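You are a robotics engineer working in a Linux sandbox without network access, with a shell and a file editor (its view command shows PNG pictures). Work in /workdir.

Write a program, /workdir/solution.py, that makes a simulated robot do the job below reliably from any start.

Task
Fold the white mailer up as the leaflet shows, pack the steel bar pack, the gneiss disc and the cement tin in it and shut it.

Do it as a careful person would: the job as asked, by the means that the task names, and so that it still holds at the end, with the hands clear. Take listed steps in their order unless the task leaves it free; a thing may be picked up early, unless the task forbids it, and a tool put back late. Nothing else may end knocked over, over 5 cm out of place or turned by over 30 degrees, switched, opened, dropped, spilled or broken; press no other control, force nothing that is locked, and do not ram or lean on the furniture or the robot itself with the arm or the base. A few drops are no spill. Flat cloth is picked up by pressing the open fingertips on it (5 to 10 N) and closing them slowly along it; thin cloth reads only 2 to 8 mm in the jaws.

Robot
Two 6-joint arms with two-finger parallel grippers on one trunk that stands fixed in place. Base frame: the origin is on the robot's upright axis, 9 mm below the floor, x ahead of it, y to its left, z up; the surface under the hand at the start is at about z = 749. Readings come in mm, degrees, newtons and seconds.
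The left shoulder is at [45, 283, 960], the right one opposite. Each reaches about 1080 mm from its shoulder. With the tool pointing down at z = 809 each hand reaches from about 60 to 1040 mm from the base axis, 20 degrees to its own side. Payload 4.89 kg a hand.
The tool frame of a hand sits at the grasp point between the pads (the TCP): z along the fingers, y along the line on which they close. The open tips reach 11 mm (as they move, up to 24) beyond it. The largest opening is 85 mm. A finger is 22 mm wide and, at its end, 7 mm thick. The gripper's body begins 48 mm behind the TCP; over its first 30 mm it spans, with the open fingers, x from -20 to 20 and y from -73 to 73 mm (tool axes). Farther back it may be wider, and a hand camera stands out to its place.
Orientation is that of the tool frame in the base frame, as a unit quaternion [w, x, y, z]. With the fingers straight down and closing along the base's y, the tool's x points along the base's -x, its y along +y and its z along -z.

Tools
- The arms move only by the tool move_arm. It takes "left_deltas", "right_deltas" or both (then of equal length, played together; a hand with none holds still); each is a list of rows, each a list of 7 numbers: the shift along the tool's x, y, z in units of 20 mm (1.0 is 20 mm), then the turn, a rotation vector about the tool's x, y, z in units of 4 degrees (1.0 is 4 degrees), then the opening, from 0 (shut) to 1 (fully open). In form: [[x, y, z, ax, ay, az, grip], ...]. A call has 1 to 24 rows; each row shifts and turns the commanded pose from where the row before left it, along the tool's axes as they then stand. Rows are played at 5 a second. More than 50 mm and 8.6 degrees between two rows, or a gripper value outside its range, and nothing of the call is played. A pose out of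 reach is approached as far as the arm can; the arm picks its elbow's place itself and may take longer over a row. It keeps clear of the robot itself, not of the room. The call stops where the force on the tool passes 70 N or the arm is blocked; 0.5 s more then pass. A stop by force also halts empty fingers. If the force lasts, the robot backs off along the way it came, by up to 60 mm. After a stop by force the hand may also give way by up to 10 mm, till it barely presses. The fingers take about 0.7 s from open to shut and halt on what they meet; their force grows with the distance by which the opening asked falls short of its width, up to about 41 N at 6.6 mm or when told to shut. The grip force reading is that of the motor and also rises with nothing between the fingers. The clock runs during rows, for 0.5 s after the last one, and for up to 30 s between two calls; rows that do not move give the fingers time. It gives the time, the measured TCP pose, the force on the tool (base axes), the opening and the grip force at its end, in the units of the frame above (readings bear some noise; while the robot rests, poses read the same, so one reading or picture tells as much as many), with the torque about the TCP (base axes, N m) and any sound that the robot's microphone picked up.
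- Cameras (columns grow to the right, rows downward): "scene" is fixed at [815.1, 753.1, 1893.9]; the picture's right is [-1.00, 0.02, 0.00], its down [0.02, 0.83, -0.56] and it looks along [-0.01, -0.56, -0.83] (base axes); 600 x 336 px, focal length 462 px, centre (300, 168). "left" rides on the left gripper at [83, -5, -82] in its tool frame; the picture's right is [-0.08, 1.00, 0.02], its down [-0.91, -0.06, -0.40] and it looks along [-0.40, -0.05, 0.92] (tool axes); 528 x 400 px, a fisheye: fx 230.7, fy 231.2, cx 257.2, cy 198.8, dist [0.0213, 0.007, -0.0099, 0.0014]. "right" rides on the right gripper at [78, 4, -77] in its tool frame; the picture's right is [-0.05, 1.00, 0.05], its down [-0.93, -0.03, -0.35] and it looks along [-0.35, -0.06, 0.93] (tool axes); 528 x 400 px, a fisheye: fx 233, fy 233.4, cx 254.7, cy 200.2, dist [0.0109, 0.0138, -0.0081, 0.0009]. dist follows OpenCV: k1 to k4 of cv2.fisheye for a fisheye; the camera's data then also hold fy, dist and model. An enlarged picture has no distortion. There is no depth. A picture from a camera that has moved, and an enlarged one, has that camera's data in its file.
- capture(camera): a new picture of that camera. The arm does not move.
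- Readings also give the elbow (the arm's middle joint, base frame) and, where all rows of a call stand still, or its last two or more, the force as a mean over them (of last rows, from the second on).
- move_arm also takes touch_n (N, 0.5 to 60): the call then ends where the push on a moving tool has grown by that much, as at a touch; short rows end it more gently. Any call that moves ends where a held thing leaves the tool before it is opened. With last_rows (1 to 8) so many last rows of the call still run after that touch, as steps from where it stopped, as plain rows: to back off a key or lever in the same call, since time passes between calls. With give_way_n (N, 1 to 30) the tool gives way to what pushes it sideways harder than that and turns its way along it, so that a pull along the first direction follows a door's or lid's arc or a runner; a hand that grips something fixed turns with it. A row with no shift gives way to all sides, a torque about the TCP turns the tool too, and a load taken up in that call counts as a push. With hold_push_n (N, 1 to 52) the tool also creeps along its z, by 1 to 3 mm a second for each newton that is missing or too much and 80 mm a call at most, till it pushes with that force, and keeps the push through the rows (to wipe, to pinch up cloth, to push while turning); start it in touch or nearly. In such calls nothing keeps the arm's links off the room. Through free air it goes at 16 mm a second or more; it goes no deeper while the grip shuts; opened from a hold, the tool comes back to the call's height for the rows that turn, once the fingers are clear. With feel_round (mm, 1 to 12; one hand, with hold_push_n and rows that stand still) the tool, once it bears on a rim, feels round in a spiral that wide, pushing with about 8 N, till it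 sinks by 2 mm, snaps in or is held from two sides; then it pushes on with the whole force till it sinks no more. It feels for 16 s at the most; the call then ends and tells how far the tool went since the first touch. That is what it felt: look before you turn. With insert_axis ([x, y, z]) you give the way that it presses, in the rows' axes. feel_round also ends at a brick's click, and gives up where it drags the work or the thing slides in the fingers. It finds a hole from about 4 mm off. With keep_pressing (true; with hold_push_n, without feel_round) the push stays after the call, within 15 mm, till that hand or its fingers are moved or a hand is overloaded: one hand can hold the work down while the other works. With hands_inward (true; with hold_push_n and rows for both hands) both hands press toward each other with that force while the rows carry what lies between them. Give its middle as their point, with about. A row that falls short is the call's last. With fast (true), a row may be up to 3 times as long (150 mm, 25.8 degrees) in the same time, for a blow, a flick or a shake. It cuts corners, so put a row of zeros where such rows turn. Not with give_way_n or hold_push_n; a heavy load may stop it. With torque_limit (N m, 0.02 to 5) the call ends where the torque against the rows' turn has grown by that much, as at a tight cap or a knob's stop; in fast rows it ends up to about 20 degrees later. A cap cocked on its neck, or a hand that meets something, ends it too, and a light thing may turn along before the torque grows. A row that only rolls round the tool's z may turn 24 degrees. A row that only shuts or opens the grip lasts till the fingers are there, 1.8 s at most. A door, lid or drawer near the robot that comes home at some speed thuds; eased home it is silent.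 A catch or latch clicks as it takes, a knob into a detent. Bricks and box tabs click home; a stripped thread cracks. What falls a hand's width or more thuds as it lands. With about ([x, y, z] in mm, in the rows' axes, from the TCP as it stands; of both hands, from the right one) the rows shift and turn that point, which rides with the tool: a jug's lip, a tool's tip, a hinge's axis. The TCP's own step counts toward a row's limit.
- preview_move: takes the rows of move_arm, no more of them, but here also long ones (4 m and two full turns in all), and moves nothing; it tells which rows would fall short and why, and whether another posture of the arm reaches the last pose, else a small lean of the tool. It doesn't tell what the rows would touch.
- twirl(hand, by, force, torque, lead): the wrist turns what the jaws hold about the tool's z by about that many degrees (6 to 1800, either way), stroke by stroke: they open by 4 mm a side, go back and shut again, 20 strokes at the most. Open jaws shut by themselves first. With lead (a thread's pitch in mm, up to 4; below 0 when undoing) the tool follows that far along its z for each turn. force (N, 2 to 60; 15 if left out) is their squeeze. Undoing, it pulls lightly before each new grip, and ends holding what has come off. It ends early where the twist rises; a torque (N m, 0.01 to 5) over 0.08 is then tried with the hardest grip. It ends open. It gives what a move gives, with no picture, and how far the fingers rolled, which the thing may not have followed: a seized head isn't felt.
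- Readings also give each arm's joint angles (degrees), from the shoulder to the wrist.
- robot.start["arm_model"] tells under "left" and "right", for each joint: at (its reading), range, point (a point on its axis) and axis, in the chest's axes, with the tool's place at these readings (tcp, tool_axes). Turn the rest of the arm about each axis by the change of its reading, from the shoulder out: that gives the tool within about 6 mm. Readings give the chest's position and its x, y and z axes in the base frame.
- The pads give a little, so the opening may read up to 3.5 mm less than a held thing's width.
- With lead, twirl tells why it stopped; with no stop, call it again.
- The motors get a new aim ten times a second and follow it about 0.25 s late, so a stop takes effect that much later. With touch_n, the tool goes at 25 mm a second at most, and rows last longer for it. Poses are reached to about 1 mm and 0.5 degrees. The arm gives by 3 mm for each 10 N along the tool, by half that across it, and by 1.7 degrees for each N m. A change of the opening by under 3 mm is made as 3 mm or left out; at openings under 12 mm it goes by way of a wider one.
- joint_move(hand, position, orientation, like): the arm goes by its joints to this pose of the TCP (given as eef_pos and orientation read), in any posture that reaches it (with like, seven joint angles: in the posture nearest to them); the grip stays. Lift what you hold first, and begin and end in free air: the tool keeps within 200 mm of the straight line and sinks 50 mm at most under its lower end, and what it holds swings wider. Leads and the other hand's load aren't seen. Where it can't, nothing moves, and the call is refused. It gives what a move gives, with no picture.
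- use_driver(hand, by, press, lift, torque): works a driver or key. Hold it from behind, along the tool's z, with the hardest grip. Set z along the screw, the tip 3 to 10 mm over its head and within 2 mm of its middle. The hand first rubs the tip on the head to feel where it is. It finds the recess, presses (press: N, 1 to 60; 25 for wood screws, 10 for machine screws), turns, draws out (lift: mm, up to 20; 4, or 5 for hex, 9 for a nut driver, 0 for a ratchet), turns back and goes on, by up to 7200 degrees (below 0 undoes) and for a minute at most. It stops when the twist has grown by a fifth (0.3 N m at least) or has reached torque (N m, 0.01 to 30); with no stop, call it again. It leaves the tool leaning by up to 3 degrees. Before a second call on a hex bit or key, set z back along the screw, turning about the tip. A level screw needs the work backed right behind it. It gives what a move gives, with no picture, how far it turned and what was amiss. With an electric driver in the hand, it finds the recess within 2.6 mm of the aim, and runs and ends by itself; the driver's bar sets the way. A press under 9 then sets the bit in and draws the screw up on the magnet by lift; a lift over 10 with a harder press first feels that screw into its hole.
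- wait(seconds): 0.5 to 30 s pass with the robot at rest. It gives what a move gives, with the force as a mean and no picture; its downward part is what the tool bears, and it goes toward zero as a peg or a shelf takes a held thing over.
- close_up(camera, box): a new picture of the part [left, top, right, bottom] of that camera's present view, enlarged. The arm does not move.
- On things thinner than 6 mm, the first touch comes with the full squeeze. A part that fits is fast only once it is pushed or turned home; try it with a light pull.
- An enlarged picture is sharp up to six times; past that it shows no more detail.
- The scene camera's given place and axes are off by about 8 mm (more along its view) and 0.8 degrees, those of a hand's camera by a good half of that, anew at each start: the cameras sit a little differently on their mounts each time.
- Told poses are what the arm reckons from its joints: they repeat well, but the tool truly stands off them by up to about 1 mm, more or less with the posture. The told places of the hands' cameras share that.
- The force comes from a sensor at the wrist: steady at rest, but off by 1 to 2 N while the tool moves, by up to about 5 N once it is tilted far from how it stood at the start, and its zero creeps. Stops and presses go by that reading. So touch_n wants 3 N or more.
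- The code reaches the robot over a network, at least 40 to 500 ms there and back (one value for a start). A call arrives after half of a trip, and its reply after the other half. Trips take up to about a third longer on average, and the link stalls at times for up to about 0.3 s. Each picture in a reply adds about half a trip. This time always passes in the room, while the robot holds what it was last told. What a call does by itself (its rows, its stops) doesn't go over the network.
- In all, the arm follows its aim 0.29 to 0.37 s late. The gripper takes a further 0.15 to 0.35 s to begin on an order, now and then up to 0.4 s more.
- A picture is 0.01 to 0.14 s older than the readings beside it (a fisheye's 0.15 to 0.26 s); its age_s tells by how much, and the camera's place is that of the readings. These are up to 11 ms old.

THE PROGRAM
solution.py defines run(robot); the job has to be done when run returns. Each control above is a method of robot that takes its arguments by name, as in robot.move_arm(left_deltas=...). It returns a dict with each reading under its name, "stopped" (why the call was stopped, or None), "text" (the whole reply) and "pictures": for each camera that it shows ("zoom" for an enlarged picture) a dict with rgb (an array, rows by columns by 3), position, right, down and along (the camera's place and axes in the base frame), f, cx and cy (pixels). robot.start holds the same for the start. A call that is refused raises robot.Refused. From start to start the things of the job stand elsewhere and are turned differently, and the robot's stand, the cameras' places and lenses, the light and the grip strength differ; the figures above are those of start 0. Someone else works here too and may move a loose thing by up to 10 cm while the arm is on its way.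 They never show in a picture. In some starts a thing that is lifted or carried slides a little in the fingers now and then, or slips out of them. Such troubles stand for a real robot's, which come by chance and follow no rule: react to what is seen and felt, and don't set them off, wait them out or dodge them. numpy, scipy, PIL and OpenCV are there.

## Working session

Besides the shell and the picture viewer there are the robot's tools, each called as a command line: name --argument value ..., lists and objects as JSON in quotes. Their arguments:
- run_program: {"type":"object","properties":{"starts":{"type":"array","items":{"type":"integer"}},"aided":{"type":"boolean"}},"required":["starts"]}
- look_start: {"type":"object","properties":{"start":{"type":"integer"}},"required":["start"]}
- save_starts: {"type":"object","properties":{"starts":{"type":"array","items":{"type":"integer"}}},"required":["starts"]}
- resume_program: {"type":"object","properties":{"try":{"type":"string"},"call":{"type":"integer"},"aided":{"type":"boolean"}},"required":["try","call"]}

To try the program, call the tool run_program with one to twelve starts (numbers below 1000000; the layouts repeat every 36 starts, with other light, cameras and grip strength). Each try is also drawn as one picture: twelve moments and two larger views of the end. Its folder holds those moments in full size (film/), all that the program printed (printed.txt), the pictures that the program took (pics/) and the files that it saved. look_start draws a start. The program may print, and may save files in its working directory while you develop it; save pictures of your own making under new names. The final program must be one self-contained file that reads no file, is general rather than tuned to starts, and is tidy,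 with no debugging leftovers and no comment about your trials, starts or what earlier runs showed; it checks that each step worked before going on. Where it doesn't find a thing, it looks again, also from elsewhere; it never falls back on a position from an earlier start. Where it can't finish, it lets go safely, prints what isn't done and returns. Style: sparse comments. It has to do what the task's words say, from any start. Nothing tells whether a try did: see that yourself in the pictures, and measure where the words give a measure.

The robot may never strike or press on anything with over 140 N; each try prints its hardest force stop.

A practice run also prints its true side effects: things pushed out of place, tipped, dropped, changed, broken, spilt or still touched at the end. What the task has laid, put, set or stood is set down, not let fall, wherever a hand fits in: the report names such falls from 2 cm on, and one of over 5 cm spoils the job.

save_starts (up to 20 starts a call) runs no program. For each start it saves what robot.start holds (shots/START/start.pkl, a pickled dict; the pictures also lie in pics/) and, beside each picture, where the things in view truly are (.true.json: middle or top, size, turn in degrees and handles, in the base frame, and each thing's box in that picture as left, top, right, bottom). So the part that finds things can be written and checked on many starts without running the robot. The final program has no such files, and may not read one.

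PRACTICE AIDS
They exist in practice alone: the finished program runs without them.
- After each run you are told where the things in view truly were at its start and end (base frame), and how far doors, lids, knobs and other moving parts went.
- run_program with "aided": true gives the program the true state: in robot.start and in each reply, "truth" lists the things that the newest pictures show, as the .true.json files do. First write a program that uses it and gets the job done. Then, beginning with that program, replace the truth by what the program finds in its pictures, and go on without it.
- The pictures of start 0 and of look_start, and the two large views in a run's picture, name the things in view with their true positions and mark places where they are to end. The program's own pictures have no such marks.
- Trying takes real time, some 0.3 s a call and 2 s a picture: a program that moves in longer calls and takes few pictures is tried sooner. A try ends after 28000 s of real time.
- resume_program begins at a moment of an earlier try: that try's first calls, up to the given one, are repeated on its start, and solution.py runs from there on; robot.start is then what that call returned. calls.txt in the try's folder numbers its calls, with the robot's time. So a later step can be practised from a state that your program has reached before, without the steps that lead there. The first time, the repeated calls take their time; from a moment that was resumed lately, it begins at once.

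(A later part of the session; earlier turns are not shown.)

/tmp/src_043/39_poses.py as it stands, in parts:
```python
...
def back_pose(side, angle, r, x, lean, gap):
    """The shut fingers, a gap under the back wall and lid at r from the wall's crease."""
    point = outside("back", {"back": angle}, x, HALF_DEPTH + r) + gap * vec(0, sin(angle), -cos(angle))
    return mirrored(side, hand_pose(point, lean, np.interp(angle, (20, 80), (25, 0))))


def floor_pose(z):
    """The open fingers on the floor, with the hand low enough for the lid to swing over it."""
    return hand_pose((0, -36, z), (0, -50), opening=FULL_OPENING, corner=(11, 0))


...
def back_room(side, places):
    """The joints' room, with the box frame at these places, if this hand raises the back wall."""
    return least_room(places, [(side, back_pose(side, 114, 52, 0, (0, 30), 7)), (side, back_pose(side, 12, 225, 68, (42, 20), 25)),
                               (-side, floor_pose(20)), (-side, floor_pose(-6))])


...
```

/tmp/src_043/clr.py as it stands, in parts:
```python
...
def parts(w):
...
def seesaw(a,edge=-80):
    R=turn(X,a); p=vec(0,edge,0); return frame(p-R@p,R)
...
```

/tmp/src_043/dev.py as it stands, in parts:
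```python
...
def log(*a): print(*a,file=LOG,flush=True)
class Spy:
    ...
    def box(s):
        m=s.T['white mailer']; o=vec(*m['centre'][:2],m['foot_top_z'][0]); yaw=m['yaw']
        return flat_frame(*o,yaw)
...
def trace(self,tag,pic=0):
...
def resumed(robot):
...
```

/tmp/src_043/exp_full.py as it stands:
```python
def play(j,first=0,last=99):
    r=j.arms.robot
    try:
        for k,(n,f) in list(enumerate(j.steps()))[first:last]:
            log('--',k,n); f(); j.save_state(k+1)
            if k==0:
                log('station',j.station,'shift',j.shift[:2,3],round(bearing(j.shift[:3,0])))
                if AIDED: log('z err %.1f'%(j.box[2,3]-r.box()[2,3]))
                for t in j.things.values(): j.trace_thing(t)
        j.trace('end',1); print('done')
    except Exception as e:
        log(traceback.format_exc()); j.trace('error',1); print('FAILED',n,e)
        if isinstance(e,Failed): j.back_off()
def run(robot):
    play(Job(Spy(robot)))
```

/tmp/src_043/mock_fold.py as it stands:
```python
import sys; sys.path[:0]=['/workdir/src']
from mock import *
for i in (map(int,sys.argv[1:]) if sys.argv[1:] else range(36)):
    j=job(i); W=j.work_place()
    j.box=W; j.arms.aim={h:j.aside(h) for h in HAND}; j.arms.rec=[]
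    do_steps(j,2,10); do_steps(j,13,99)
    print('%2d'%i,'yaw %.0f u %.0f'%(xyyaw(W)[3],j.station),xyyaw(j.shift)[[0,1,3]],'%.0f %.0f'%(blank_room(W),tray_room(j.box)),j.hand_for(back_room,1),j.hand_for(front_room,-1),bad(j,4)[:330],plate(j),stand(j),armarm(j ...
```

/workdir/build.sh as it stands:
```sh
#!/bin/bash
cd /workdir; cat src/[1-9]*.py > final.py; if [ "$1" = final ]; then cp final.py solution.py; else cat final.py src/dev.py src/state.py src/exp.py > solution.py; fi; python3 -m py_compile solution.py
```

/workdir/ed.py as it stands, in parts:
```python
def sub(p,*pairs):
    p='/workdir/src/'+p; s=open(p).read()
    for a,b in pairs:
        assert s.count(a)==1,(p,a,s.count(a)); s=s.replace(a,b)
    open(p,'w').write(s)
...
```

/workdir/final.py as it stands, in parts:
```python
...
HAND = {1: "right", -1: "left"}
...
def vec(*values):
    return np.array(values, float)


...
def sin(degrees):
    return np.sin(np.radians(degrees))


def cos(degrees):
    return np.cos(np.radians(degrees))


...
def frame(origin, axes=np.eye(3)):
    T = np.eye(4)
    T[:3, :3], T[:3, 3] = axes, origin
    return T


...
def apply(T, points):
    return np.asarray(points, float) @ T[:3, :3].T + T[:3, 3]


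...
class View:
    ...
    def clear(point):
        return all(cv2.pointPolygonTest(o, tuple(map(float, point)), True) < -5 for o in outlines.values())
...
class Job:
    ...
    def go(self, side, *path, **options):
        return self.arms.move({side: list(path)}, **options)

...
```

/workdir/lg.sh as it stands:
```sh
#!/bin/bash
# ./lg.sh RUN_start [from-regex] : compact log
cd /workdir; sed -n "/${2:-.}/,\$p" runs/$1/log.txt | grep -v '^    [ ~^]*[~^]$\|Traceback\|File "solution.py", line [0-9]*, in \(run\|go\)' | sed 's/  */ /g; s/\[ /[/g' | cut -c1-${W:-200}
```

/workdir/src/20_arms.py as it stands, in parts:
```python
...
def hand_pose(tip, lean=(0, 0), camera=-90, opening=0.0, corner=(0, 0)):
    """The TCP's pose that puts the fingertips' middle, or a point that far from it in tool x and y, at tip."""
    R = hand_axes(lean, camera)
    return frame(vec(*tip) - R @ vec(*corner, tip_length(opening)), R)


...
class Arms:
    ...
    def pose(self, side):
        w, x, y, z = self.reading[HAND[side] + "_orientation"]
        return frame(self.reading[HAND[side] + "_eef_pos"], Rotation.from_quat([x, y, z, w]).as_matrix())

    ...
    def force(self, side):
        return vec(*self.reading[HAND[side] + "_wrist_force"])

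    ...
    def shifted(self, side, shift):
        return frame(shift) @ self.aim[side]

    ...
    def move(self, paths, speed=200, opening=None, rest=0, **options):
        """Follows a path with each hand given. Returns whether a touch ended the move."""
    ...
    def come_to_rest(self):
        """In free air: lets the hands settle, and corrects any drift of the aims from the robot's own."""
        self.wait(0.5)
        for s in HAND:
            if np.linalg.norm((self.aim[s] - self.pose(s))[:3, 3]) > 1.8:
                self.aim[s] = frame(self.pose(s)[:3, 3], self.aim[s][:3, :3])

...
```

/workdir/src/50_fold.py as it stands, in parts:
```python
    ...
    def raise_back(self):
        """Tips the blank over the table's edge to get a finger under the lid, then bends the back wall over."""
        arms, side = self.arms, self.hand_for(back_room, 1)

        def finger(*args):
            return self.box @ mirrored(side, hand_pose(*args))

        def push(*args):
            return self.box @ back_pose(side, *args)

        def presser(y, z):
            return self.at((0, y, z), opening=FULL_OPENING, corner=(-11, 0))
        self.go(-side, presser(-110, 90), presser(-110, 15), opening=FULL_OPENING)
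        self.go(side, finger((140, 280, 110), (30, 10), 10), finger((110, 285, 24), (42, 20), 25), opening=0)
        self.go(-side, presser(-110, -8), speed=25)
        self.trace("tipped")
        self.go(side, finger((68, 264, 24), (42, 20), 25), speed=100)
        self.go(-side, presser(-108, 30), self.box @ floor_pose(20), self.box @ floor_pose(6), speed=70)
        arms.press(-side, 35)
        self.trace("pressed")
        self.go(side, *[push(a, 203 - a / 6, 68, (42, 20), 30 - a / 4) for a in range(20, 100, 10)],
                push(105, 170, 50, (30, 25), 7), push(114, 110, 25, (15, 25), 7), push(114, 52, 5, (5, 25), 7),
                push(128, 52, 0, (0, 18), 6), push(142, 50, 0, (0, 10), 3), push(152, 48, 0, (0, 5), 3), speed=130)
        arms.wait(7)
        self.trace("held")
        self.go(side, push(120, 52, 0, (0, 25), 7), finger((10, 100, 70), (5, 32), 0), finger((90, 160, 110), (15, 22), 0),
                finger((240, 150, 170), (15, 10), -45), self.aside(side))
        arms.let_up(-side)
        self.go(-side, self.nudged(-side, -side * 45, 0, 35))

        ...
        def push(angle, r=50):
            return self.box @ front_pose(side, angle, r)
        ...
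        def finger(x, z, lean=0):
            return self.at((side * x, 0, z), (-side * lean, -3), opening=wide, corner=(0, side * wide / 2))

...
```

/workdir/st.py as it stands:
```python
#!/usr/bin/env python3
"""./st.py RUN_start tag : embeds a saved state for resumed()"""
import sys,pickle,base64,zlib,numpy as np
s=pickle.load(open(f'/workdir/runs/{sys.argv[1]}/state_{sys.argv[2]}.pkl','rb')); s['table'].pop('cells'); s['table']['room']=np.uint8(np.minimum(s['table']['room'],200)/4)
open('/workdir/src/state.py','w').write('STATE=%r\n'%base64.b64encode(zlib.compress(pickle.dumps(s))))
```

```bash
cd /workdir && cat > /tmp/a.py <<'E'
import sys; sys.path[:0]=['/workdir/src']
from mock import *
for tip,lean,c in (((68,264,24),(42,20),25),((64,274,16),(53,16),17),((110,288,16),(53,16),17)):
    print(tip)
    for t in (0,5,7,9,12,16,20): print('  ',t,clr.clear(hand_pose(tip,lean,c),0,{},frame((0,-4,0))@clr.seesaw(t),10))
E
python3 /tmp/a.py | cut -c1-200;  W=170 ./lg.sh 044_start12 '^-- 11' | grep -v '^ File\|^ self\|^ raise' | cut -c1-170
```

```text
(68, 264, 24)
   0 
   5 pad+1/flap -23, bak+1/flap -15, pad-1/flap -28, bak-1/flap -23
   7 pad+1/flap -15, bak+1/flap -7, link+1/flap 9, pad-1/flap -16, bak-1/flap -11, link-1/flap 7
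   9 pad+1/flap -1, bak+1/flap 3, link+1/flap 2, pad-1/flap -1, bak-1/flap 2, link-1/flap 0
   12 link+1/flap 4, link-1/flap 4
   16 
   20 
(64, 274, 16)
   0 pad+1/flap 4, pad-1/flap 4, cam/table -18
   5 pad+1/flap -18, bak+1/flap -12, pad-1/flap -18, bak-1/flap -8, cam/table -18
   7 pad+1/flap 0, bak+1/flap 3, link+1/flap 4, pad-1/flap 1, bak-1/flap 5, link-1/flap 4, cam/table -18
   9 link+1/flap 1, link-1/flap 3, cam/table -18
   12 cam/table -18
   16 cam/table -18
   20 cam/table -18
(110, 288, 16)
   0 cam/table -18
   5 cam/table -18
   7 cam/table -18
   9 cam/table -18
   12 cam/table -18
   16 cam/table -18
   20 cam/table -18
-- 11 packing the gneiss disc
 ~~ drift right [-1. 0.9 0.3] 0.54
 spot gneiss disc [0.07]
 thing gneiss disc err [-0.3 0.1] size [49.3 49.3] [51. 51. 18.] 
 >> 306 stopped in row 18 (right hand): the held thing left the tool; the commanded pose is now the measured one
!! failed: a thing slipped from the fingers
 fits 0.61 0.61 {'lid': 1, 'flap': -1}
314 544.7 inspected l[-220 -69 170] e1 w0 F[-1 0 0] r[220 -71 170] e1 w0 F[0 0 1] box [1 0 0 0] fw=90 liw=94 low=90 lwt=85 l=1 riw=88 row=90 rwt=92 tf=1
 top fit 0.75
 in tray -0.05
318 549.7 looked in l[-31 0 143] e0 w85 F[-1 0 0] r[222 -70 183] e1 w85 F[0 0 1] box [1 0 0 0] bw=89 fw=90 liw=94 low=90 lwt=85 l=1 riw=88 rwt=92 tf=1
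 thing gneiss disc err [-180.3 -81.9] size [49.3 51.3] [51. 51. 18.] 
 !! room left -15
 >> 319 left hand out of reach, approached as far as the arm can: row 12 (row 12: joint 3 at its end (1 is at the shoulder); short by 8.0 mm and 1.0 degrees)
 return self.arms.move({side: list(path)}, **options)
<run_path>.Failed: a thing slipped from the fingers

During handling of the above exception, another exception occurred:

 log('--',k,n); f(); j.save_state(k+1)
<run_path>.Failed: a move was out of reach

320 553.5 error l[-263 91 284] e0 w0 F[0 0 0] r[313 118 290] e0 w0 F[0 0 -1] box [1 0 0 0] liw=94 low=90 lwt=85 l=1 rbe=90 riw=88 row=90 rwt=92 tf=1
```

```bash
cd /workdir && cat > /tmp/a.py <<'E'
import sys; sys.path[:0]=['/workdir/src']
from mock import *
for tip,lean,c in (((62,272,41),(53,16),22),((110,288,41),(53,16),22)):
    print(tip, min(apply(hand_pose(tip,lean,c),p)[:,2].min() for n,p in clr.parts(0).items()),min(apply(hand_pose((68,264,24),(42,20),25),p)[:,2].min() for n,p in clr.parts(0).items()))
    for t in (9,11,12,14,16,20): print('  ',t,clr.clear(hand_pose(tip,lean,c),0,{},frame((0,-4,0))@clr.seesaw(t),10))
for a in (20,30): print(apply(back_pose(1,a,203-a/6,68,(42,20),30-a/4),24*Z))
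E
python3 /tmp/a.py | cut -c1-200; grep '== state' runs/044_start2/log.txt; python3 - <<'E'
import sys; sys.path.insert(0,'/workdir')
from ed import *
sub('50_fold.py',('finger((110, 285, 24), (42, 20), 25)','finger((110, 288, 41), (53, 16), 22)'),('''finger((68, 264, 24), (42, 20), 25), speed=100)
''','''finger((62, 272, 41), (53, 16), 22), speed=100)
        self.trace("under")
'''),
('''self.box @ floor_pose(20), self.box @ floor_pose(6), speed=70)
''','''self.box @ floor_pose(25), self.box @ floor_pose(6), speed=70)
'''),
('''*[push(a, 203 - a / 6, 68, (42, 20), 30 - a / 4) for a in range(20, 100, 10)]''','''*[push(a, 203 - a / 6, 68, (42, 20), 30 - a / 4) for a in range(30, 100, 10)]'''))
sub('39_poses.py',('back_pose(side, 12, 225, 68, (42, 20), 25)','back_pose(side, 16, 230, 110, (53, 16), 25)'))
E
cat > src/exp.py <<'E'
exec_play=None
E
sed -n '1,/^def run/p' src/exp_full.py | head -n -1 > src/play.py; cat src/play.py > src/exp.py; cat >> src/exp.py <<'E'
def run(robot):
    r,j=resumed(robot); play(j,2,3)
E
./st.py 044_start2 2; ./build.sh; python3 src/mock_fold.py 29 35 2 12 14 | cut -c1-300
```

```text
(62, 272, 41) 5.970213912501279 10.453081773527629
   9 pad+1/flap -20, bak+1/flap -13, link+1/flap 10, pad-1/flap -19, bak-1/flap -9, link-1/flap 10
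   11 pad+1/flap 0, bak+1/flap 3, link+1/flap 3, pad-1/flap 0, bak-1/flap 5, link-1/flap 3
   12 pad+1/flap 5, bak+1/flap 9, link+1/flap 0, pad-1/flap 6, link-1/flap 0
   14 link+1/flap 7, link-1/flap 8
   16 
   20 
(110, 288, 41) 5.970213912501279 10.453081773527629
   9 
   11 
   12 
   14 
   16 
   20 
[ 68. 258.  45.]
[ 68. 245.  80.]
== state 1 call 18
== state 2 call 87
29 yaw -100 u -185 [ 0. 69.  5.] 2 16 -1 1 fold_ears:1451l/near 2 fold_ears:1452l/near 3 raise_fro:1438r.hand/plate -4 raise_fro:1439r.hand/plate 9 raise_bac:1406r.hand/plate 14  
35 yaw -99 u -240 [ 0. 39.  5.] 6 16 -1 1    
 2 yaw -98 u -305 [0. 9. 5.] 10 18 -1 1    
12 yaw -140 u -475 [ 0. 27. 15.] 16 21 1 -1    
14 yaw -144 u -470 [-10.  27.  15.] 6 15 1 -1    
```

```bash
cd /workdir && sed -i 's/finger((110, 288, 41)/finger((110, 286, 43)/; s/finger((62, 272, 41)/finger((66, 270, 43)/' src/50_fold.py && ./build.sh
```

```text
(no output)
```

resume_program --try "044_start2" --call 87 --aided true

```text
start 2: the program ran to its end; ended at 193 s after 18 calls; force stops 0; side effects: none; picture: runs/045_start2/film.png
truly, at the start (base frame, mm): white mailer middle [678.0, 435.0, 746.0], turned 139.0 degrees; steel bar pack middle [639.0, 37.0, 753.0], turned 94.0 degrees; white mailer inside top [675.0, 432.0, 748.0], turned 139.0 degrees; gneiss disc middle [692.0, 694.0, 754.0], turned 26.0 degrees; cement tin middle [570.0, 90.0, 754.0], turned -160.0 degrees; white mailer right back ear middle [521.0, 449.0, 746.0], turned to 0.0 degrees (shut 90.0, open 0.0); white mailer right inner wall middle [523.0, 569.0, 746.0], turned to 0.0 degrees (shut 90.0, open 0.0); white mailer right wall top middle [549.0, 546.0, 746.0], turned to 0.0 degrees (shut 90.0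, open 0.0); white mailer right outer wall middle [576.0, 524.0, 746.0], turned to 0.0 degrees (shut 90.0, open 0.0); white mailer right lid wing middle [469.0, 371.0, 746.0], turned to 0.0 degrees (shut 90.0, open 0.0); white mailer right front ear middle [641.0, 588.0, 746.0], turned to -0.0 degrees (shut 90.0, open 0.0); white mailer left lid wing middle [643.0, 219.0, 746.0], turned to 0.0 degrees (shut 90.0, open 0.0); white mailer tuck flap middle [499.0, 229.0, 746.0], turned to -0.0 degrees (shut 90.0, open 0.0); white mailer back wall middle [616.0, 365.0, 746.0], turned to -0.0 degrees (shut 90.0, open 0.0); white mailer lid middle [557.0, 296.0, 746.0], turned to -0.0 degrees (shut 90.0, open 0.0); white mailer front wall middle [738.0, 505.0, 746.0], turned to 0.0 degrees (shut 90.0, open 0.0)
truly, at the end (base frame, mm): white mailer middle [461.0, 138.0, 746.0], turned -98.0 degrees; steel bar pack middle [747.0, -149.0, 753.0], turned 94.0 degrees; white mailer inside top [465.0, 137.0, 748.0], turned -98.0 degrees; gneiss disc middle [692.0, 694.0, 754.0], turned 26.0 degrees; cement tin middle [843.0, -41.0, 754.0], turned -160.0 degrees; white mailer right lid wing middle [525.0, 12.0, 868.0], turned to 0.0 degrees (shut 90.0, open 0.0); white mailer left lid wing middle [558.0, 240.0, 868.0], turned to 0.0 degrees (shut 90.0, open 0.0); white mailer left inner wall middle [491.0, 340.0, 746.0], turned to -0.0 degrees (shut 90.0, open 0.0); white mailer right inner wall middle [432.0, -64.0, 746.0], turned to -0.0 degrees (shut 90.0, open 0.0); white mailer left wall top middle [486.0, 306.0, 746.0], turned to 0.0 degrees (shut 90.0, open 0.0); white mailer right wall top middle [437.0, -30.0, 746.0], turned to -0.0 degrees (shut 90.0, open 0.0);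 white mailer left front ear middle [389.0, 277.0, 747.0], turned to 0.3 degrees (shut 90.0, open 0.0); white mailer right front ear middle [352.0, 25.0, 747.0], turned to 0.8 degrees (shut 90.0, open 0.0); white mailer left outer wall middle [481.0, 271.0, 746.0], turned to 0.0 degrees (shut 90.0, open 0.0); white mailer right outer wall middle [442.0, 4.0, 746.0], turned to 0.0 degrees (shut 90.0, open 0.0); white mailer right back ear middle [509.0, 2.0, 776.0], turned to -0.9 degrees (shut 90.0, open 0.0)
truly, parts that move: white mailer right back ear turns from 90 (shut) to 0 (open) degrees: 0 at the start, -13.4 to 0 on the way, -0.9 at the end; white mailer right inner wall turns from 90 (shut) to 0 (open) degrees: 0 at the start, -0.1 to 0 on the way, -0 at the end; white mailer right wall top turns from 90 (shut) to 0 (open) degrees: 0 at the start, 0 to 0.1 on the way, -0 at the end; white mailer right outer wall turns from 90 (shut) to 0 (open) degrees: 0 at the start, -0.9 to 0.5 on the way, 0 at the end; white mailer right lid wing turns from 90 (shut) to 0 (open) degrees: 0 at the start, 0 to 0 on the way, 0 at the end; white mailer right front ear turns from 90 (shut) to 0 (open) degrees: -0 at the start, -0.9 to 0.8 on the way, 0.8 at the end; white mailer left lid wing turns from 90 (shut) to 0 (open) degrees: 0 at the start, 0 to 0.7 on the way, 0 at the end; white mailer tuck flap turns from 90 (shut) to 0 (open) degrees: -0 at the start, -0.3 to 1.2 on the way, -0.3 at the end
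done
```

```bash
cd /workdir && W=150 ./lg.sh 045_start2; grep -h ' down \| slid ' runs/044_start*/log.txt | grep -v 'bw=' | sed 's/  */ /g; s/\[ /[/g; s/ w0//g' | cut -c1-120 | awk '{$2=""; print}' | head -50
```

```text
-- 2 raising the back wall
 4 160.4 tipped l[-111 286 44] e2 w0 F[1 -1 0] r[-1 -120 -7] e2 w85 F[0 1 3] box [0 -5 0 17] fw=-4
 5 161.8 under l[-67 270 44] e1 w0 F[1 0 0] r[-1 -120 -7] e1 w85 F[-2 -1 3] box [0 -5 0 17] fw=-4
 7 166.5 pressed l[-67 270 44] e1 w0 F[0 0 -1] r[0 -28 11] e0 w86 F[7 1 35] box [0 -2 0 0] bw=11 fw=1 l=9 tf=1
 9 179.5 held l[0 26 32] e6 w0 F[-1 7 8] r[0 -28 11] e0 w86 F[5 1 35] box [-1 -3 0 0] bw=141 fw=1 lbe=-13 l=-5 rbe=-13
 fits 0.72 0.72 {'front': 1, ('front ear', 1): 2, ('front ear', -1): 1, 'back': 81, 'lid': -1, 'flap': 7, ('wing', 1): 1, ('wing', -1): 2, ('back ear'
 17 190.2 inspected l[-220 -71 169] e1 w0 F[0 1 1] r[221 -67 170] e1 w0 F[1 0 0] box [-1 -1 1 0] 
== state 3 call 17
 18 190.2 end l[-220 -71 169] e1 w0 F[0 1 1] r[221 -67 170] e1 w0 F[1 0 0] box [-1 -1 1 0] 
29  set down l[-179 -532 264] e0 w85 F[0 1 0] r[439 128 2] e0 w52 F[0 -1 2] box [0 1 0 0]
42  set down l[-179 -531 263] e0 w85 F[0 1 0] r[423 -52 3] e0 w53 F[0 0 0] box [0 1 0 0]
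51  down l[-144 139 0] e2 F[-1 -2 4] r[147 139 0] e2 F[2 -1 6] box [1 0 0 0]
52  slid l[-125 136 0] e3 F[-2 3 6] r[129 135 0] e3 F[-1 5 8] box [-4 4 1 0]
69  set down l[-376 64 8] e0 w46 F[-1 0 0] r[660 245 263] e0 w85 F[0 0 0] box [0 1 0 0]
45  set down l[-208 -622 263] e0 w85 F[0 0 -1] r[478 75 3] e0 w44 F[0 0 1] box [0 1 0 0]
58  set down l[-208 -622 263] e0 w85 F[0 0 0] r[455 -104 4] e0 w50 F[0 1 2] box [0 1 0 0]
67  down l[-139 140 2] e1 F[0 1 0] r[147 137 0] e3 F[0 0 2] box [0 1 0 0]
69  slid l[-123 137 2] e6 F[0 5 7] r[129 134 0] e3 F[0 4 5] box [-22 12 2 0]
87  set down l[-324 138 21] e0 w42 F[-2 -1 0] r[566 273 263] e0 w85 F[0 0 0] box [1 2 0 0]
107  down l[-139 139 0] e1 F[0 -1 3] r[149 139 0] e2 F[1 0 5] box [2 1 0 0]
108  slid l[-124 135 -1] e3 F[-3 2 6] r[130 135 0] e3 F[-1 4 6] box [-5 1 0 0]
29  set down l[289 58 264] e0 w85 F[0 0 0] r[-435 395 4] e0 w43 F[0 0 0] box [-1 -1 0 0]
42  set down l[289 58 264] e0 w85 F[1 0 0] r[-437 251 3] e0 w54 F[0 0 1] box [-1 -1 0 0]
51  down l[176 -82 0] e2 F[0 1 5] r[-107 253 0] e2 F[0 1 4] box [-1 0 0 0]
56  slid l[171 -74 -3] e2 F[0 -1 -1] r[-100 254 0] e4 F[5 3 9] box [4 6 -3 0]
69  down l[-141 139 -1] e2 F[0 0 3] r[146 138 0] e2 F[1 0 4] box [-1 1 0 0]
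71  slid l[-129 135 0] e4 F[-1 4 6] r[131 134 0] e3 F[0 4 6] box [-4 3 0 0]
127  down l[-144 137 0] e3 F[0 -2 5] r[149 139 0] e3 F[1 0 5] box [0 0 0 0] llw=1
128  slid l[-129 133 0] e3 F[1 2 5] r[130 136 0] e4 F[2 3 5] box [1 3 1 0]
89  set down l[-219 110 3] e0 w46 F[0 0 1] r[164 -982 262] e0 w85 F[0 1 -1] box [1 1 0 0]
102  set down l[-202 217 3] e0 w52 F[0 0 0] r[160 -984 263] e0 w85 F[-1 1 0] box [1 1 0 0]
111  down l[-145 136 0] e2 F[-1 -1 6] r[176 -71 4] e1 F[1 0 2] box [1 0 0 0]
115  slid l[-124 136 0] e0 F[0 0 0] r[164 -85 0] e0 F[-3 -3 7] box [-3 1 -3 0]
128  down l[-145 137 -1] e1 F[-1 0 5] r[177 -81 0] e2 F[-1 0 5] box [1 0 0 0]
29  set down l[-174 -550 263] e0 w85 F[0 0 0] r[388 161 5] e0 w50 F[-1 -2 1] box [0 1 0 0]
38  down l[-142 139 1] e2 F[0 0 4] r[148 138 0] e2 F[0 -1 4] box [1 0 0 0]
39  slid l[-125 136 0] e3 F[-2 3 4] r[129 135 0] e3 F[-1 4 6] box [-2 4 1 0]
56  set down l[-395 63 8] e0 w55 F[0 2 2] r[654 299 262] e0 w85 F[-1 -1 0] box [1 0 0 0]
42  set down l[-215 -68 264] e1 w85 F[0 0 0] r[528 -77 4] e6 w54 F[1 -2 7] box [1 1 0 0]
55  set down l[452 17 2] e0 w57 F[0 0 1] r[756 -704 263] e0 w85 F[0 -1 1] box [1 1 0 0]
64  down l[-145 138 0] e2 F[0 -1 6] r[177 -83 0] e2 F[1 -2 6] box [1 0 0 0]
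69  slid l[-132 136 0] e5 F[-1 5 7] r[163 -74 0] e4 F[1 5 9] box [-3 7 2 0]
29  set down l[-72 -600 263] e0 w85 F[0 0 0] r[325 255 3] e0 w55 F[0 0 1] box [0 0 0 0]
42  set down l[-72 -599 264] e0 w85 F[0 0 0] r[364 59 3] e0 w55 F[1 0 0] box [0 0 0 0]
51  down l[-138 138 1] e2 F[0 -1 4] r[149 138 0] e2 F[1 0 5] box [2 0 0 0]
52  slid l[-124 136 0] e3 F[0 4 6] r[130 136 0] e4 F[0 5 8] box [-3 2 0 0]
41  set down l[457 240 2] e0 w52 F[0 1 1] r[1063 -236 264] e0 w85 F[-1 -1 0] box [0 0 0 0]
54  set down l[-194 150 3] e0 w51 F[0 0 1] r[1063 -236 264] e0 w85 F[-1 0 0] box [0 0 0 0]
63  down l[-147 137 0] e2 F[0 -1 6] r[172 -83 0] e2 F[1 -1 4] box [1 -1 0 0]
67  slid l[-128 131 0] e3 F[0 5 8] r[168 -78 0] e4 F[2 3 7] box [0 1 1 0]
```

```bash
cd /workdir && grep '== state' runs/044_start27/log.txt; ./st.py 044_start27 1; cat src/play.py > src/exp.py; cat >> src/exp.py <<'E'
def run(robot):
    r,j=resumed(robot); a=j.arms; z=j.box[2,3]
    a.move({s:[a.shifted(s,40*Z)] for s in HAND}); a.come_to_rest()
    p=vec(385,330,z)
    for lean,cam,pre in((0,180,2.5),(0,180,1.0),(0,90,2.5),(12,180,2.5),(-12,180,2.5)):
        out=[]
        for b in(0,45,90,180,-90,-45):
            T=hand_pose(p,(-lean,0),cam,corner=(-11*np.sign(lean)*-1,0)); d=vec(cos(b),sin(b),0)
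            try:
                j.go(-1,frame(8*Z)@T,opening=0); a.come_to_rest(); j.go(-1,frame(-pre*Z)@T,speed=15,rest=2); f0=a.force(-1)[2]
                t=j.go(-1,frame(30*d-pre*Z)@T,speed=25,touch_n=18); t='T' if t else '-'
            except Failed as e: t='F'
            out.append('%d:%s f0=%.0f d=%.0f F=%s'%(b,t,f0,(a.pose(-1)-T)[:3,3]@d,a.force(-1).round().astype(int)))
            j.go(-1,a.shifted(-1,10*Z))
        log(lean,cam,pre,' | '.join(out))
E
./build.sh
```

```text
== state 1 call 78
```

resume_program --try "044_start27" --call 128

```text
start 27: the program ran to its end; ended at 400 s after 153 calls; force stops 2, the hardest at 88 N; side effects: none; picture: runs/046_start27/film.png
truly, at the start (base frame, mm): white mailer middle [660.0, 388.0, 736.0], turned -23.0 degrees; steel bar pack middle [430.0, 203.0, 742.0], turned 162.0 degrees; white mailer inside top [661.0, 391.0, 737.0], turned -23.0 degrees; gneiss disc middle [443.0, 336.0, 743.0], turned 41.0 degrees; cement tin middle [669.0, 762.0, 743.0], turned -144.0 degrees; white mailer left inner wall middle [472.0, 468.0, 736.0], turned to 0.0 degrees (shut 90.0, open 0.0); white mailer left wall top middle [503.0, 454.0, 736.0], turned to 0.0 degrees (shut 90.0, open 0.0); white mailer left back ear middle [578.0, 522.0, 736.0], turned to 0.0 degrees (shut 90.0, open 0.0); white mailer left outer wall middle [535.0, 441.0, 736.0], turned to 0.0 degrees (shut 90.0, open 0.0); white mailer left lid wing middle [626.0, 604.0, 736.0], turned to 0.0 degrees (shut 90.0, open 0.0); white mailer left front ear middle [506.0, 353.0, 736.0], turned to -0.0 degrees (shut 90.0, open 0.0); white mailer back wall middle [696.0, 473.0, 736.0], turned to -0.0 degrees (shut 90.0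, open 0.0); white mailer lid middle [732.0, 557.0, 736.0], turned to -0.0 degrees (shut 90.0, open 0.0); white mailer front wall middle [623.0, 302.0, 736.0], turned to 0.0 degrees (shut 90.0, open 0.0)
truly, at the end (base frame, mm): white mailer middle [507.0, 48.0, 736.0], turned -26.0 degrees; steel bar pack middle [499.0, 575.0, 742.0], turned 162.0 degrees; white mailer inside top [509.0, 51.0, 737.0], turned -26.0 degrees; gneiss disc middle [557.0, 667.0, 743.0], turned 41.0 degrees; cement tin middle [669.0, 762.0, 743.0], turned -144.0 degrees; white mailer right front ear middle [582.0, -90.0, 736.0], turned to 0.0 degrees (shut 90.0, open 0.0); white mailer right wall top middle [660.0, -26.0, 736.0], turned to 0.0 degrees (shut 90.0, open 0.0); white mailer right inner wall middle [691.0, -41.0, 736.0], turned to 0.0 degrees (shut 90.0, open 0.0); white mailer right outer wall middle [628.0, -11.0, 736.0], turned to 0.0 degrees (shut 90.0, open 0.0); white mailer left lid wing middle [484.0, 265.0, 736.0], turned to 0.0 degrees (shut 90.0, open 0.0); white mailer left back ear middle [432.0, 186.0, 736.0], turned to 0.0 degrees (shut 90.0, open 0.0); white mailer front wall middle [466.0, -36.0, 736.0], turned to 0.0 degrees (shut 90.0, open 0.0); white mailer right back ear middle [661.0, 75.0, 736.0], turned to 0.0 degrees (shut 90.0, open 0.0); white mailer left inner wall middle [323.0, 136.0, 736.0], turned to -0.0 degrees (shut 90.0, open 0.0); white mailer left wall top middle [354.0, 121.0, 736.0], turned to 0.0 degrees (shut 90.0, open 0.0); white mailer left outer wall middle [385.0, 106.0, 736.0], turned to -0.0 degrees (shut 90.0, open 0.0)
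truly, parts that move: white mailer left inner wall turns from 90 (shut) to 0 (open) degrees: 0 at the start, 0 to 0 on the way, -0 at the end; white mailer left wall top turns from 90 (shut) to 0 (open) degrees: 0 at the start, 0 to 0 on the way, 0 at the end; white mailer left back ear turns from 90 (shut) to 0 (open) degrees: 0 at the start, 0 to 0 on the way, 0 at the end; white mailer left outer wall turns from 90 (shut) to 0 (open) degrees: 0 at the start, 0 to 0 on the way, -0 at the end; white mailer left lid wing turns from 90 (shut) to 0 (open) degrees: 0 at the start, 0 to 0 on the way, 0 at the end; white mailer left front ear turns from 90 (shut) to 0 (open) degrees: -0 at the start, -0 to -0 on the way, -0 at the end; white mailer back wall turns from 90 (shut) to 0 (open) degrees: -0 at the start, -0 to -0 on the way, -0 at the end; white mailer lid turns from 90 (shut) to 0 (open) degrees: -0 at the start, -0 to -0 on the way, 0 at the end
```

```bash
cd /workdir && W=250 ./lg.sh 046_start27
```

```text
 ~~ drift right [0.4 -0.1 2.2] 0.00
 ~~ drift left [0.7 0.3 2.2] 0.16
 >> 7 stops so far: 1, the hardest at 78 N
 >> 7 stopped in row 3 (left hand): the force on the tool passed its limit at 78 N (the readings are from after the stop); the commanded pose is now the measured one
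 >> 8 stops so far: 1, the hardest at 78 N
 >> 9 stops so far: 1, the hardest at 78 N
 >> 10 stops so far: 1, the hardest at 78 N
 >> 11 stops so far: 1, the hardest at 78 N
 >> 12 stops so far: 1, the hardest at 78 N
 >> 12 touch
 >> 13 stops so far: 1, the hardest at 78 N
 >> 14 stops so far: 1, the hardest at 78 N
 >> 15 stops so far: 1, the hardest at 78 N
 ~~ drift left [-1.9 -2.1 -0.2] 1.04
 >> 16 stops so far: 1, the hardest at 78 N
 >> 17 stops so far: 1, the hardest at 78 N
 >> 18 stops so far: 1, the hardest at 78 N
 >> 19 stops so far: 1, the hardest at 78 N
 >> 20 stops so far: 1, the hardest at 78 N
 ~~ drift left [0.2 -0.2 0.7] 1.04
 >> 21 stops so far: 1, the hardest at 78 N
 >> 22 stops so far: 1, the hardest at 78 N
 >> 23 stops so far: 1, the hardest at 78 N
 >> 24 stops so far: 1, the hardest at 78 N
 >> 25 stops so far: 1, the hardest at 78 N
 ~~ drift left [0.2 0.3 -0.2] 1.04
 >> 26 stops so far: 1, the hardest at 78 N
 >> 27 stops so far: 1, the hardest at 78 N
 >> 28 stops so far: 1, the hardest at 78 N
 >> 29 stops so far: 1, the hardest at 78 N
 >> 30 stops so far: 1, the hardest at 78 N
 ~~ drift left [0.1 0.1 0.1] 1.04
 >> 31 stops so far: 1, the hardest at 78 N
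 >> 32 stops so far: 1, the hardest at 78 N
 >> 32 touch
 >> 33 stops so far: 1, the hardest at 78 N
0 180 2.5 0:F f0=6 d=2 F=[1 0 1] | 45:T f0=0 d=4 F=[-5 3 1] | 90:- f0=8 d=30 F=[0 0 0] | 180:- f0=6 d=30 F=[0 0 0] | -90:- f0=6 d=29 F=[0 4 6] | -45:T f0=6 d=3 F=[1 -2 4]
 >> 34 stops so far: 1, the hardest at 78 N
 >> 35 stops so far: 1, the hardest at 78 N
 ~~ drift left [1.4 0.6 1.6] 0.60
 >> 36 stops so far: 1, the hardest at 78 N
 >> 37 stops so far: 1, the hardest at 78 N
 >> 37 touch
 >> 38 stops so far: 1, the hardest at 78 N
 >> 39 stops so far: 1, the hardest at 78 N
 >> 40 stops so far: 1, the hardest at 78 N
 >> 41 stops so far: 1, the hardest at 78 N
 >> 42 stops so far: 1, the hardest at 78 N
 >> 42 touch
 >> 43 stops so far: 1, the hardest at 78 N
 >> 44 stops so far: 1, the hardest at 78 N
 >> 45 stops so far: 1, the hardest at 78 N
 >> 46 stops so far: 1, the hardest at 78 N
 >> 47 stops so far: 1, the hardest at 78 N
 >> 48 stops so far: 1, the hardest at 78 N
 >> 49 stops so far: 1, the hardest at 78 N
 >> 50 stops so far: 1, the hardest at 78 N
 >> 51 stops so far: 1, the hardest at 78 N
 >> 52 stops so far: 1, the hardest at 78 N
 >> 53 stops so far: 1, the hardest at 78 N
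 >> 54 stops so far: 1, the hardest at 78 N
 >> 55 stops so far: 1, the hardest at 78 N
 >> 56 stops so far: 1, the hardest at 78 N
 >> 57 stops so far: 2, the hardest at 88 N
 >> 57 stopped in row 7 (left hand): the force on the tool passed its limit at 88 N (the readings are from after the stop); the commanded pose is now the measured one
 >> 58 stops so far: 2, the hardest at 88 N
 >> 59 stops so far: 2, the hardest at 88 N
 >> 60 stops so far: 2, the hardest at 88 N
 >> 61 stops so far: 2, the hardest at 88 N
 >> 62 stops so far: 2, the hardest at 88 N
 >> 63 stops so far: 2, the hardest at 88 N
0 180 1.0 0:T f0=1 d=2 F=[1 0 3] | 45:T f0=0 d=10 F=[1 2 2] | 90:- f0=-0 d=30 F=[0 0 0] | 180:- f0=2 d=31 F=[0 0 0] | -90:F f0=-0 d=22 F=[0 0 0] | -45:- f0=2 d=30 F=[0 0 2]
 >> 64 stops so far: 2, the hardest at 88 N
 >> 65 stops so far: 2, the hardest at 88 N
 >> 66 stops so far: 2, the hardest at 88 N
 >> 67 stops so far: 2, the hardest at 88 N
 >> 67 touch
 >> 68 stops so far: 2, the hardest at 88 N
 >> 69 stops so far: 2, the hardest at 88 N
 >> 70 stops so far: 2, the hardest at 88 N
 ~~ drift left [0.1 -0.9 2. ] 0.41
 >> 71 stops so far: 2, the hardest at 88 N
 >> 72 stops so far: 2, the hardest at 88 N
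 >> 72 touch
 >> 73 stops so far: 2, the hardest at 88 N
 >> 74 stops so far: 2, the hardest at 88 N
 >> 75 stops so far: 2, the hardest at 88 N
 ~~ drift left [-1.2 -0.4 2.4] 0.36
 >> 76 stops so far: 2, the hardest at 88 N
 >> 77 stops so far: 2, the hardest at 88 N
 >> 78 stops so far: 2, the hardest at 88 N
 >> 79 stops so far: 2, the hardest at 88 N
 >> 80 stops so far: 2, the hardest at 88 N
 >> 81 stops so far: 2, the hardest at 88 N
 >> 82 stops so far: 2, the hardest at 88 N
 >> 83 stops so far: 2, the hardest at 88 N
 >> 84 stops so far: 2, the hardest at 88 N
 >> 85 stops so far: 2, the hardest at 88 N
 >> 86 stops so far: 2, the hardest at 88 N
 >> 87 stops so far: 2, the hardest at 88 N
 >> 88 stops so far: 2, the hardest at 88 N
 >> 89 stops so far: 2, the hardest at 88 N
 >> 90 stops so far: 2, the hardest at 88 N
 >> 91 stops so far: 2, the hardest at 88 N
 >> 92 stops so far: 2, the hardest at 88 N
 >> 92 touch
 >> 93 stops so far: 2, the hardest at 88 N
0 90 2.5 0:T f0=-0 d=9 F=[2 0 2] | 45:T f0=-0 d=13 F=[2 3 6] | 90:- f0=-0 d=30 F=[0 -1 0] | 180:- f0=-0 d=30 F=[1 0 0] | -90:- f0=0 d=30 F=[-4 4 2] | -45:T f0=-0 d=12 F=[1 0 2]
 >> 94 stops so far: 2, the hardest at 88 N
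 >> 95 stops so far: 2, the hardest at 88 N
 ~~ drift left [1.3 0.2 1.6] 0.42
 >> 96 stops so far: 2, the hardest at 88 N
 >> 97 stops so far: 2, the hardest at 88 N
 >> 97 touch
 >> 98 stops so far: 2, the hardest at 88 N
 >> 99 stops so far: 2, the hardest at 88 N
 >> 100 stops so far: 2, the hardest at 88 N
 >> 101 stops so far: 2, the hardest at 88 N
 >> 102 stops so far: 2, the hardest at 88 N
 >> 102 touch
 >> 103 stops so far: 2, the hardest at 88 N
 >> 104 stops so far: 2, the hardest at 88 N
 >> 105 stops so far: 2, the hardest at 88 N
 ~~ drift left [0.5 -0.9 2. ] 0.45
 >> 106 stops so far: 2, the hardest at 88 N
 >> 107 stops so far: 2, the hardest at 88 N
 >> 108 stops so far: 2, the hardest at 88 N
 >> 109 stops so far: 2, the hardest at 88 N
 >> 110 stops so far: 2, the hardest at 88 N
 >> 111 stops so far: 2, the hardest at 88 N
 !! room left -2
 >> 112 left hand out of reach, approached as far as the arm can: row 4 (row 4: the arm would meet the robot's body; short by 4.0 mm and 0.0 degrees)
 >> 112 stops so far: 2, the hardest at 88 N
 >> 113 stops so far: 2, the hardest at 88 N
 >> 114 stops so far: 2, the hardest at 88 N
 >> 115 stops so far: 2, the hardest at 88 N
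 >> 116 stops so far: 2, the hardest at 88 N
 >> 117 stops so far: 2, the hardest at 88 N
 >> 118 stops so far: 2, the hardest at 88 N
 >> 119 stops so far: 2, the hardest at 88 N
 >> 120 stops so far: 2, the hardest at 88 N
 >> 121 stops so far: 2, the hardest at 88 N
 >> 122 stops so far: 2, the hardest at 88 N
 >> 122 touch
 >> 123 stops so far: 2, the hardest at 88 N
12 180 2.5 0:T f0=0 d=5 F=[1 0 1] | 45:T f0=4 d=3 F=[1 2 4] | 90:- f0=0 d=30 F=[0 0 0] | 180:F f0=0 d=12 F=[0 0 0] | -90:- f0=1 d=29 F=[-1 3 5] | -45:T f0=2 d=6 F=[0 1 4]
 >> 124 stops so far: 2, the hardest at 88 N
 >> 125 stops so far: 2, the hardest at 88 N
 ~~ drift left [-0.4 0. 1.9] 0.37
 >> 126 stops so far: 2, the hardest at 88 N
 >> 127 stops so far: 2, the hardest at 88 N
 >> 127 touch
 >> 128 stops so far: 2, the hardest at 88 N
 >> 129 stops so far: 2, the hardest at 88 N
 >> 130 stops so far: 2, the hardest at 88 N
 ~~ drift left [-0.1 0.2 0.3] 0.86
 >> 131 stops so far: 2, the hardest at 88 N
 >> 132 stops so far: 2, the hardest at 88 N
 >> 132 touch
 >> 133 stops so far: 2, the hardest at 88 N
 >> 134 stops so far: 2, the hardest at 88 N
 >> 135 stops so far: 2, the hardest at 88 N
 ~~ drift left [-1.6 -2.7 -1. ] 0.98
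 >> 136 stops so far: 2, the hardest at 88 N
 >> 137 stops so far: 2, the hardest at 88 N
 >> 138 stops so far: 2, the hardest at 88 N
 >> 139 stops so far: 2, the hardest at 88 N
 >> 140 stops so far: 2, the hardest at 88 N
 ~~ drift left [0.3 0.6 0.6] 0.98
 >> 141 stops so far: 2, the hardest at 88 N
 >> 142 stops so far: 2, the hardest at 88 N
 >> 143 stops so far: 2, the hardest at 88 N
 >> 144 stops so far: 2, the hardest at 88 N
 >> 145 stops so far: 2, the hardest at 88 N
 ~~ drift left [-0. 0. 0.4] 0.98
 >> 146 stops so far: 2, the hardest at 88 N
 >> 147 stops so far: 2, the hardest at 88 N
 >> 148 stops so far: 2, the hardest at 88 N
 >> 149 stops so far: 2, the hardest at 88 N
 >> 150 stops so far: 2, the hardest at 88 N
 ~~ drift left [0.6 0.2 0.7] 0.98
 >> 151 stops so far: 2, the hardest at 88 N
 >> 152 stops so far: 2, the hardest at 88 N
 >> 152 touch
 >> 153 stops so far: 2, the hardest at 88 N
-12 180 2.5 0:T f0=-1 d=11 F=[-2 0 0] | 45:T f0=-0 d=21 F=[-6 4 0] | 90:- f0=-0 d=30 F=[0 0 -1] | 180:- f0=-0 d=30 F=[0 0 0] | -90:- f0=-0 d=30 F=[0 0 0] | -45:T f0=-0 d=13 F=[-2 0 0]
```

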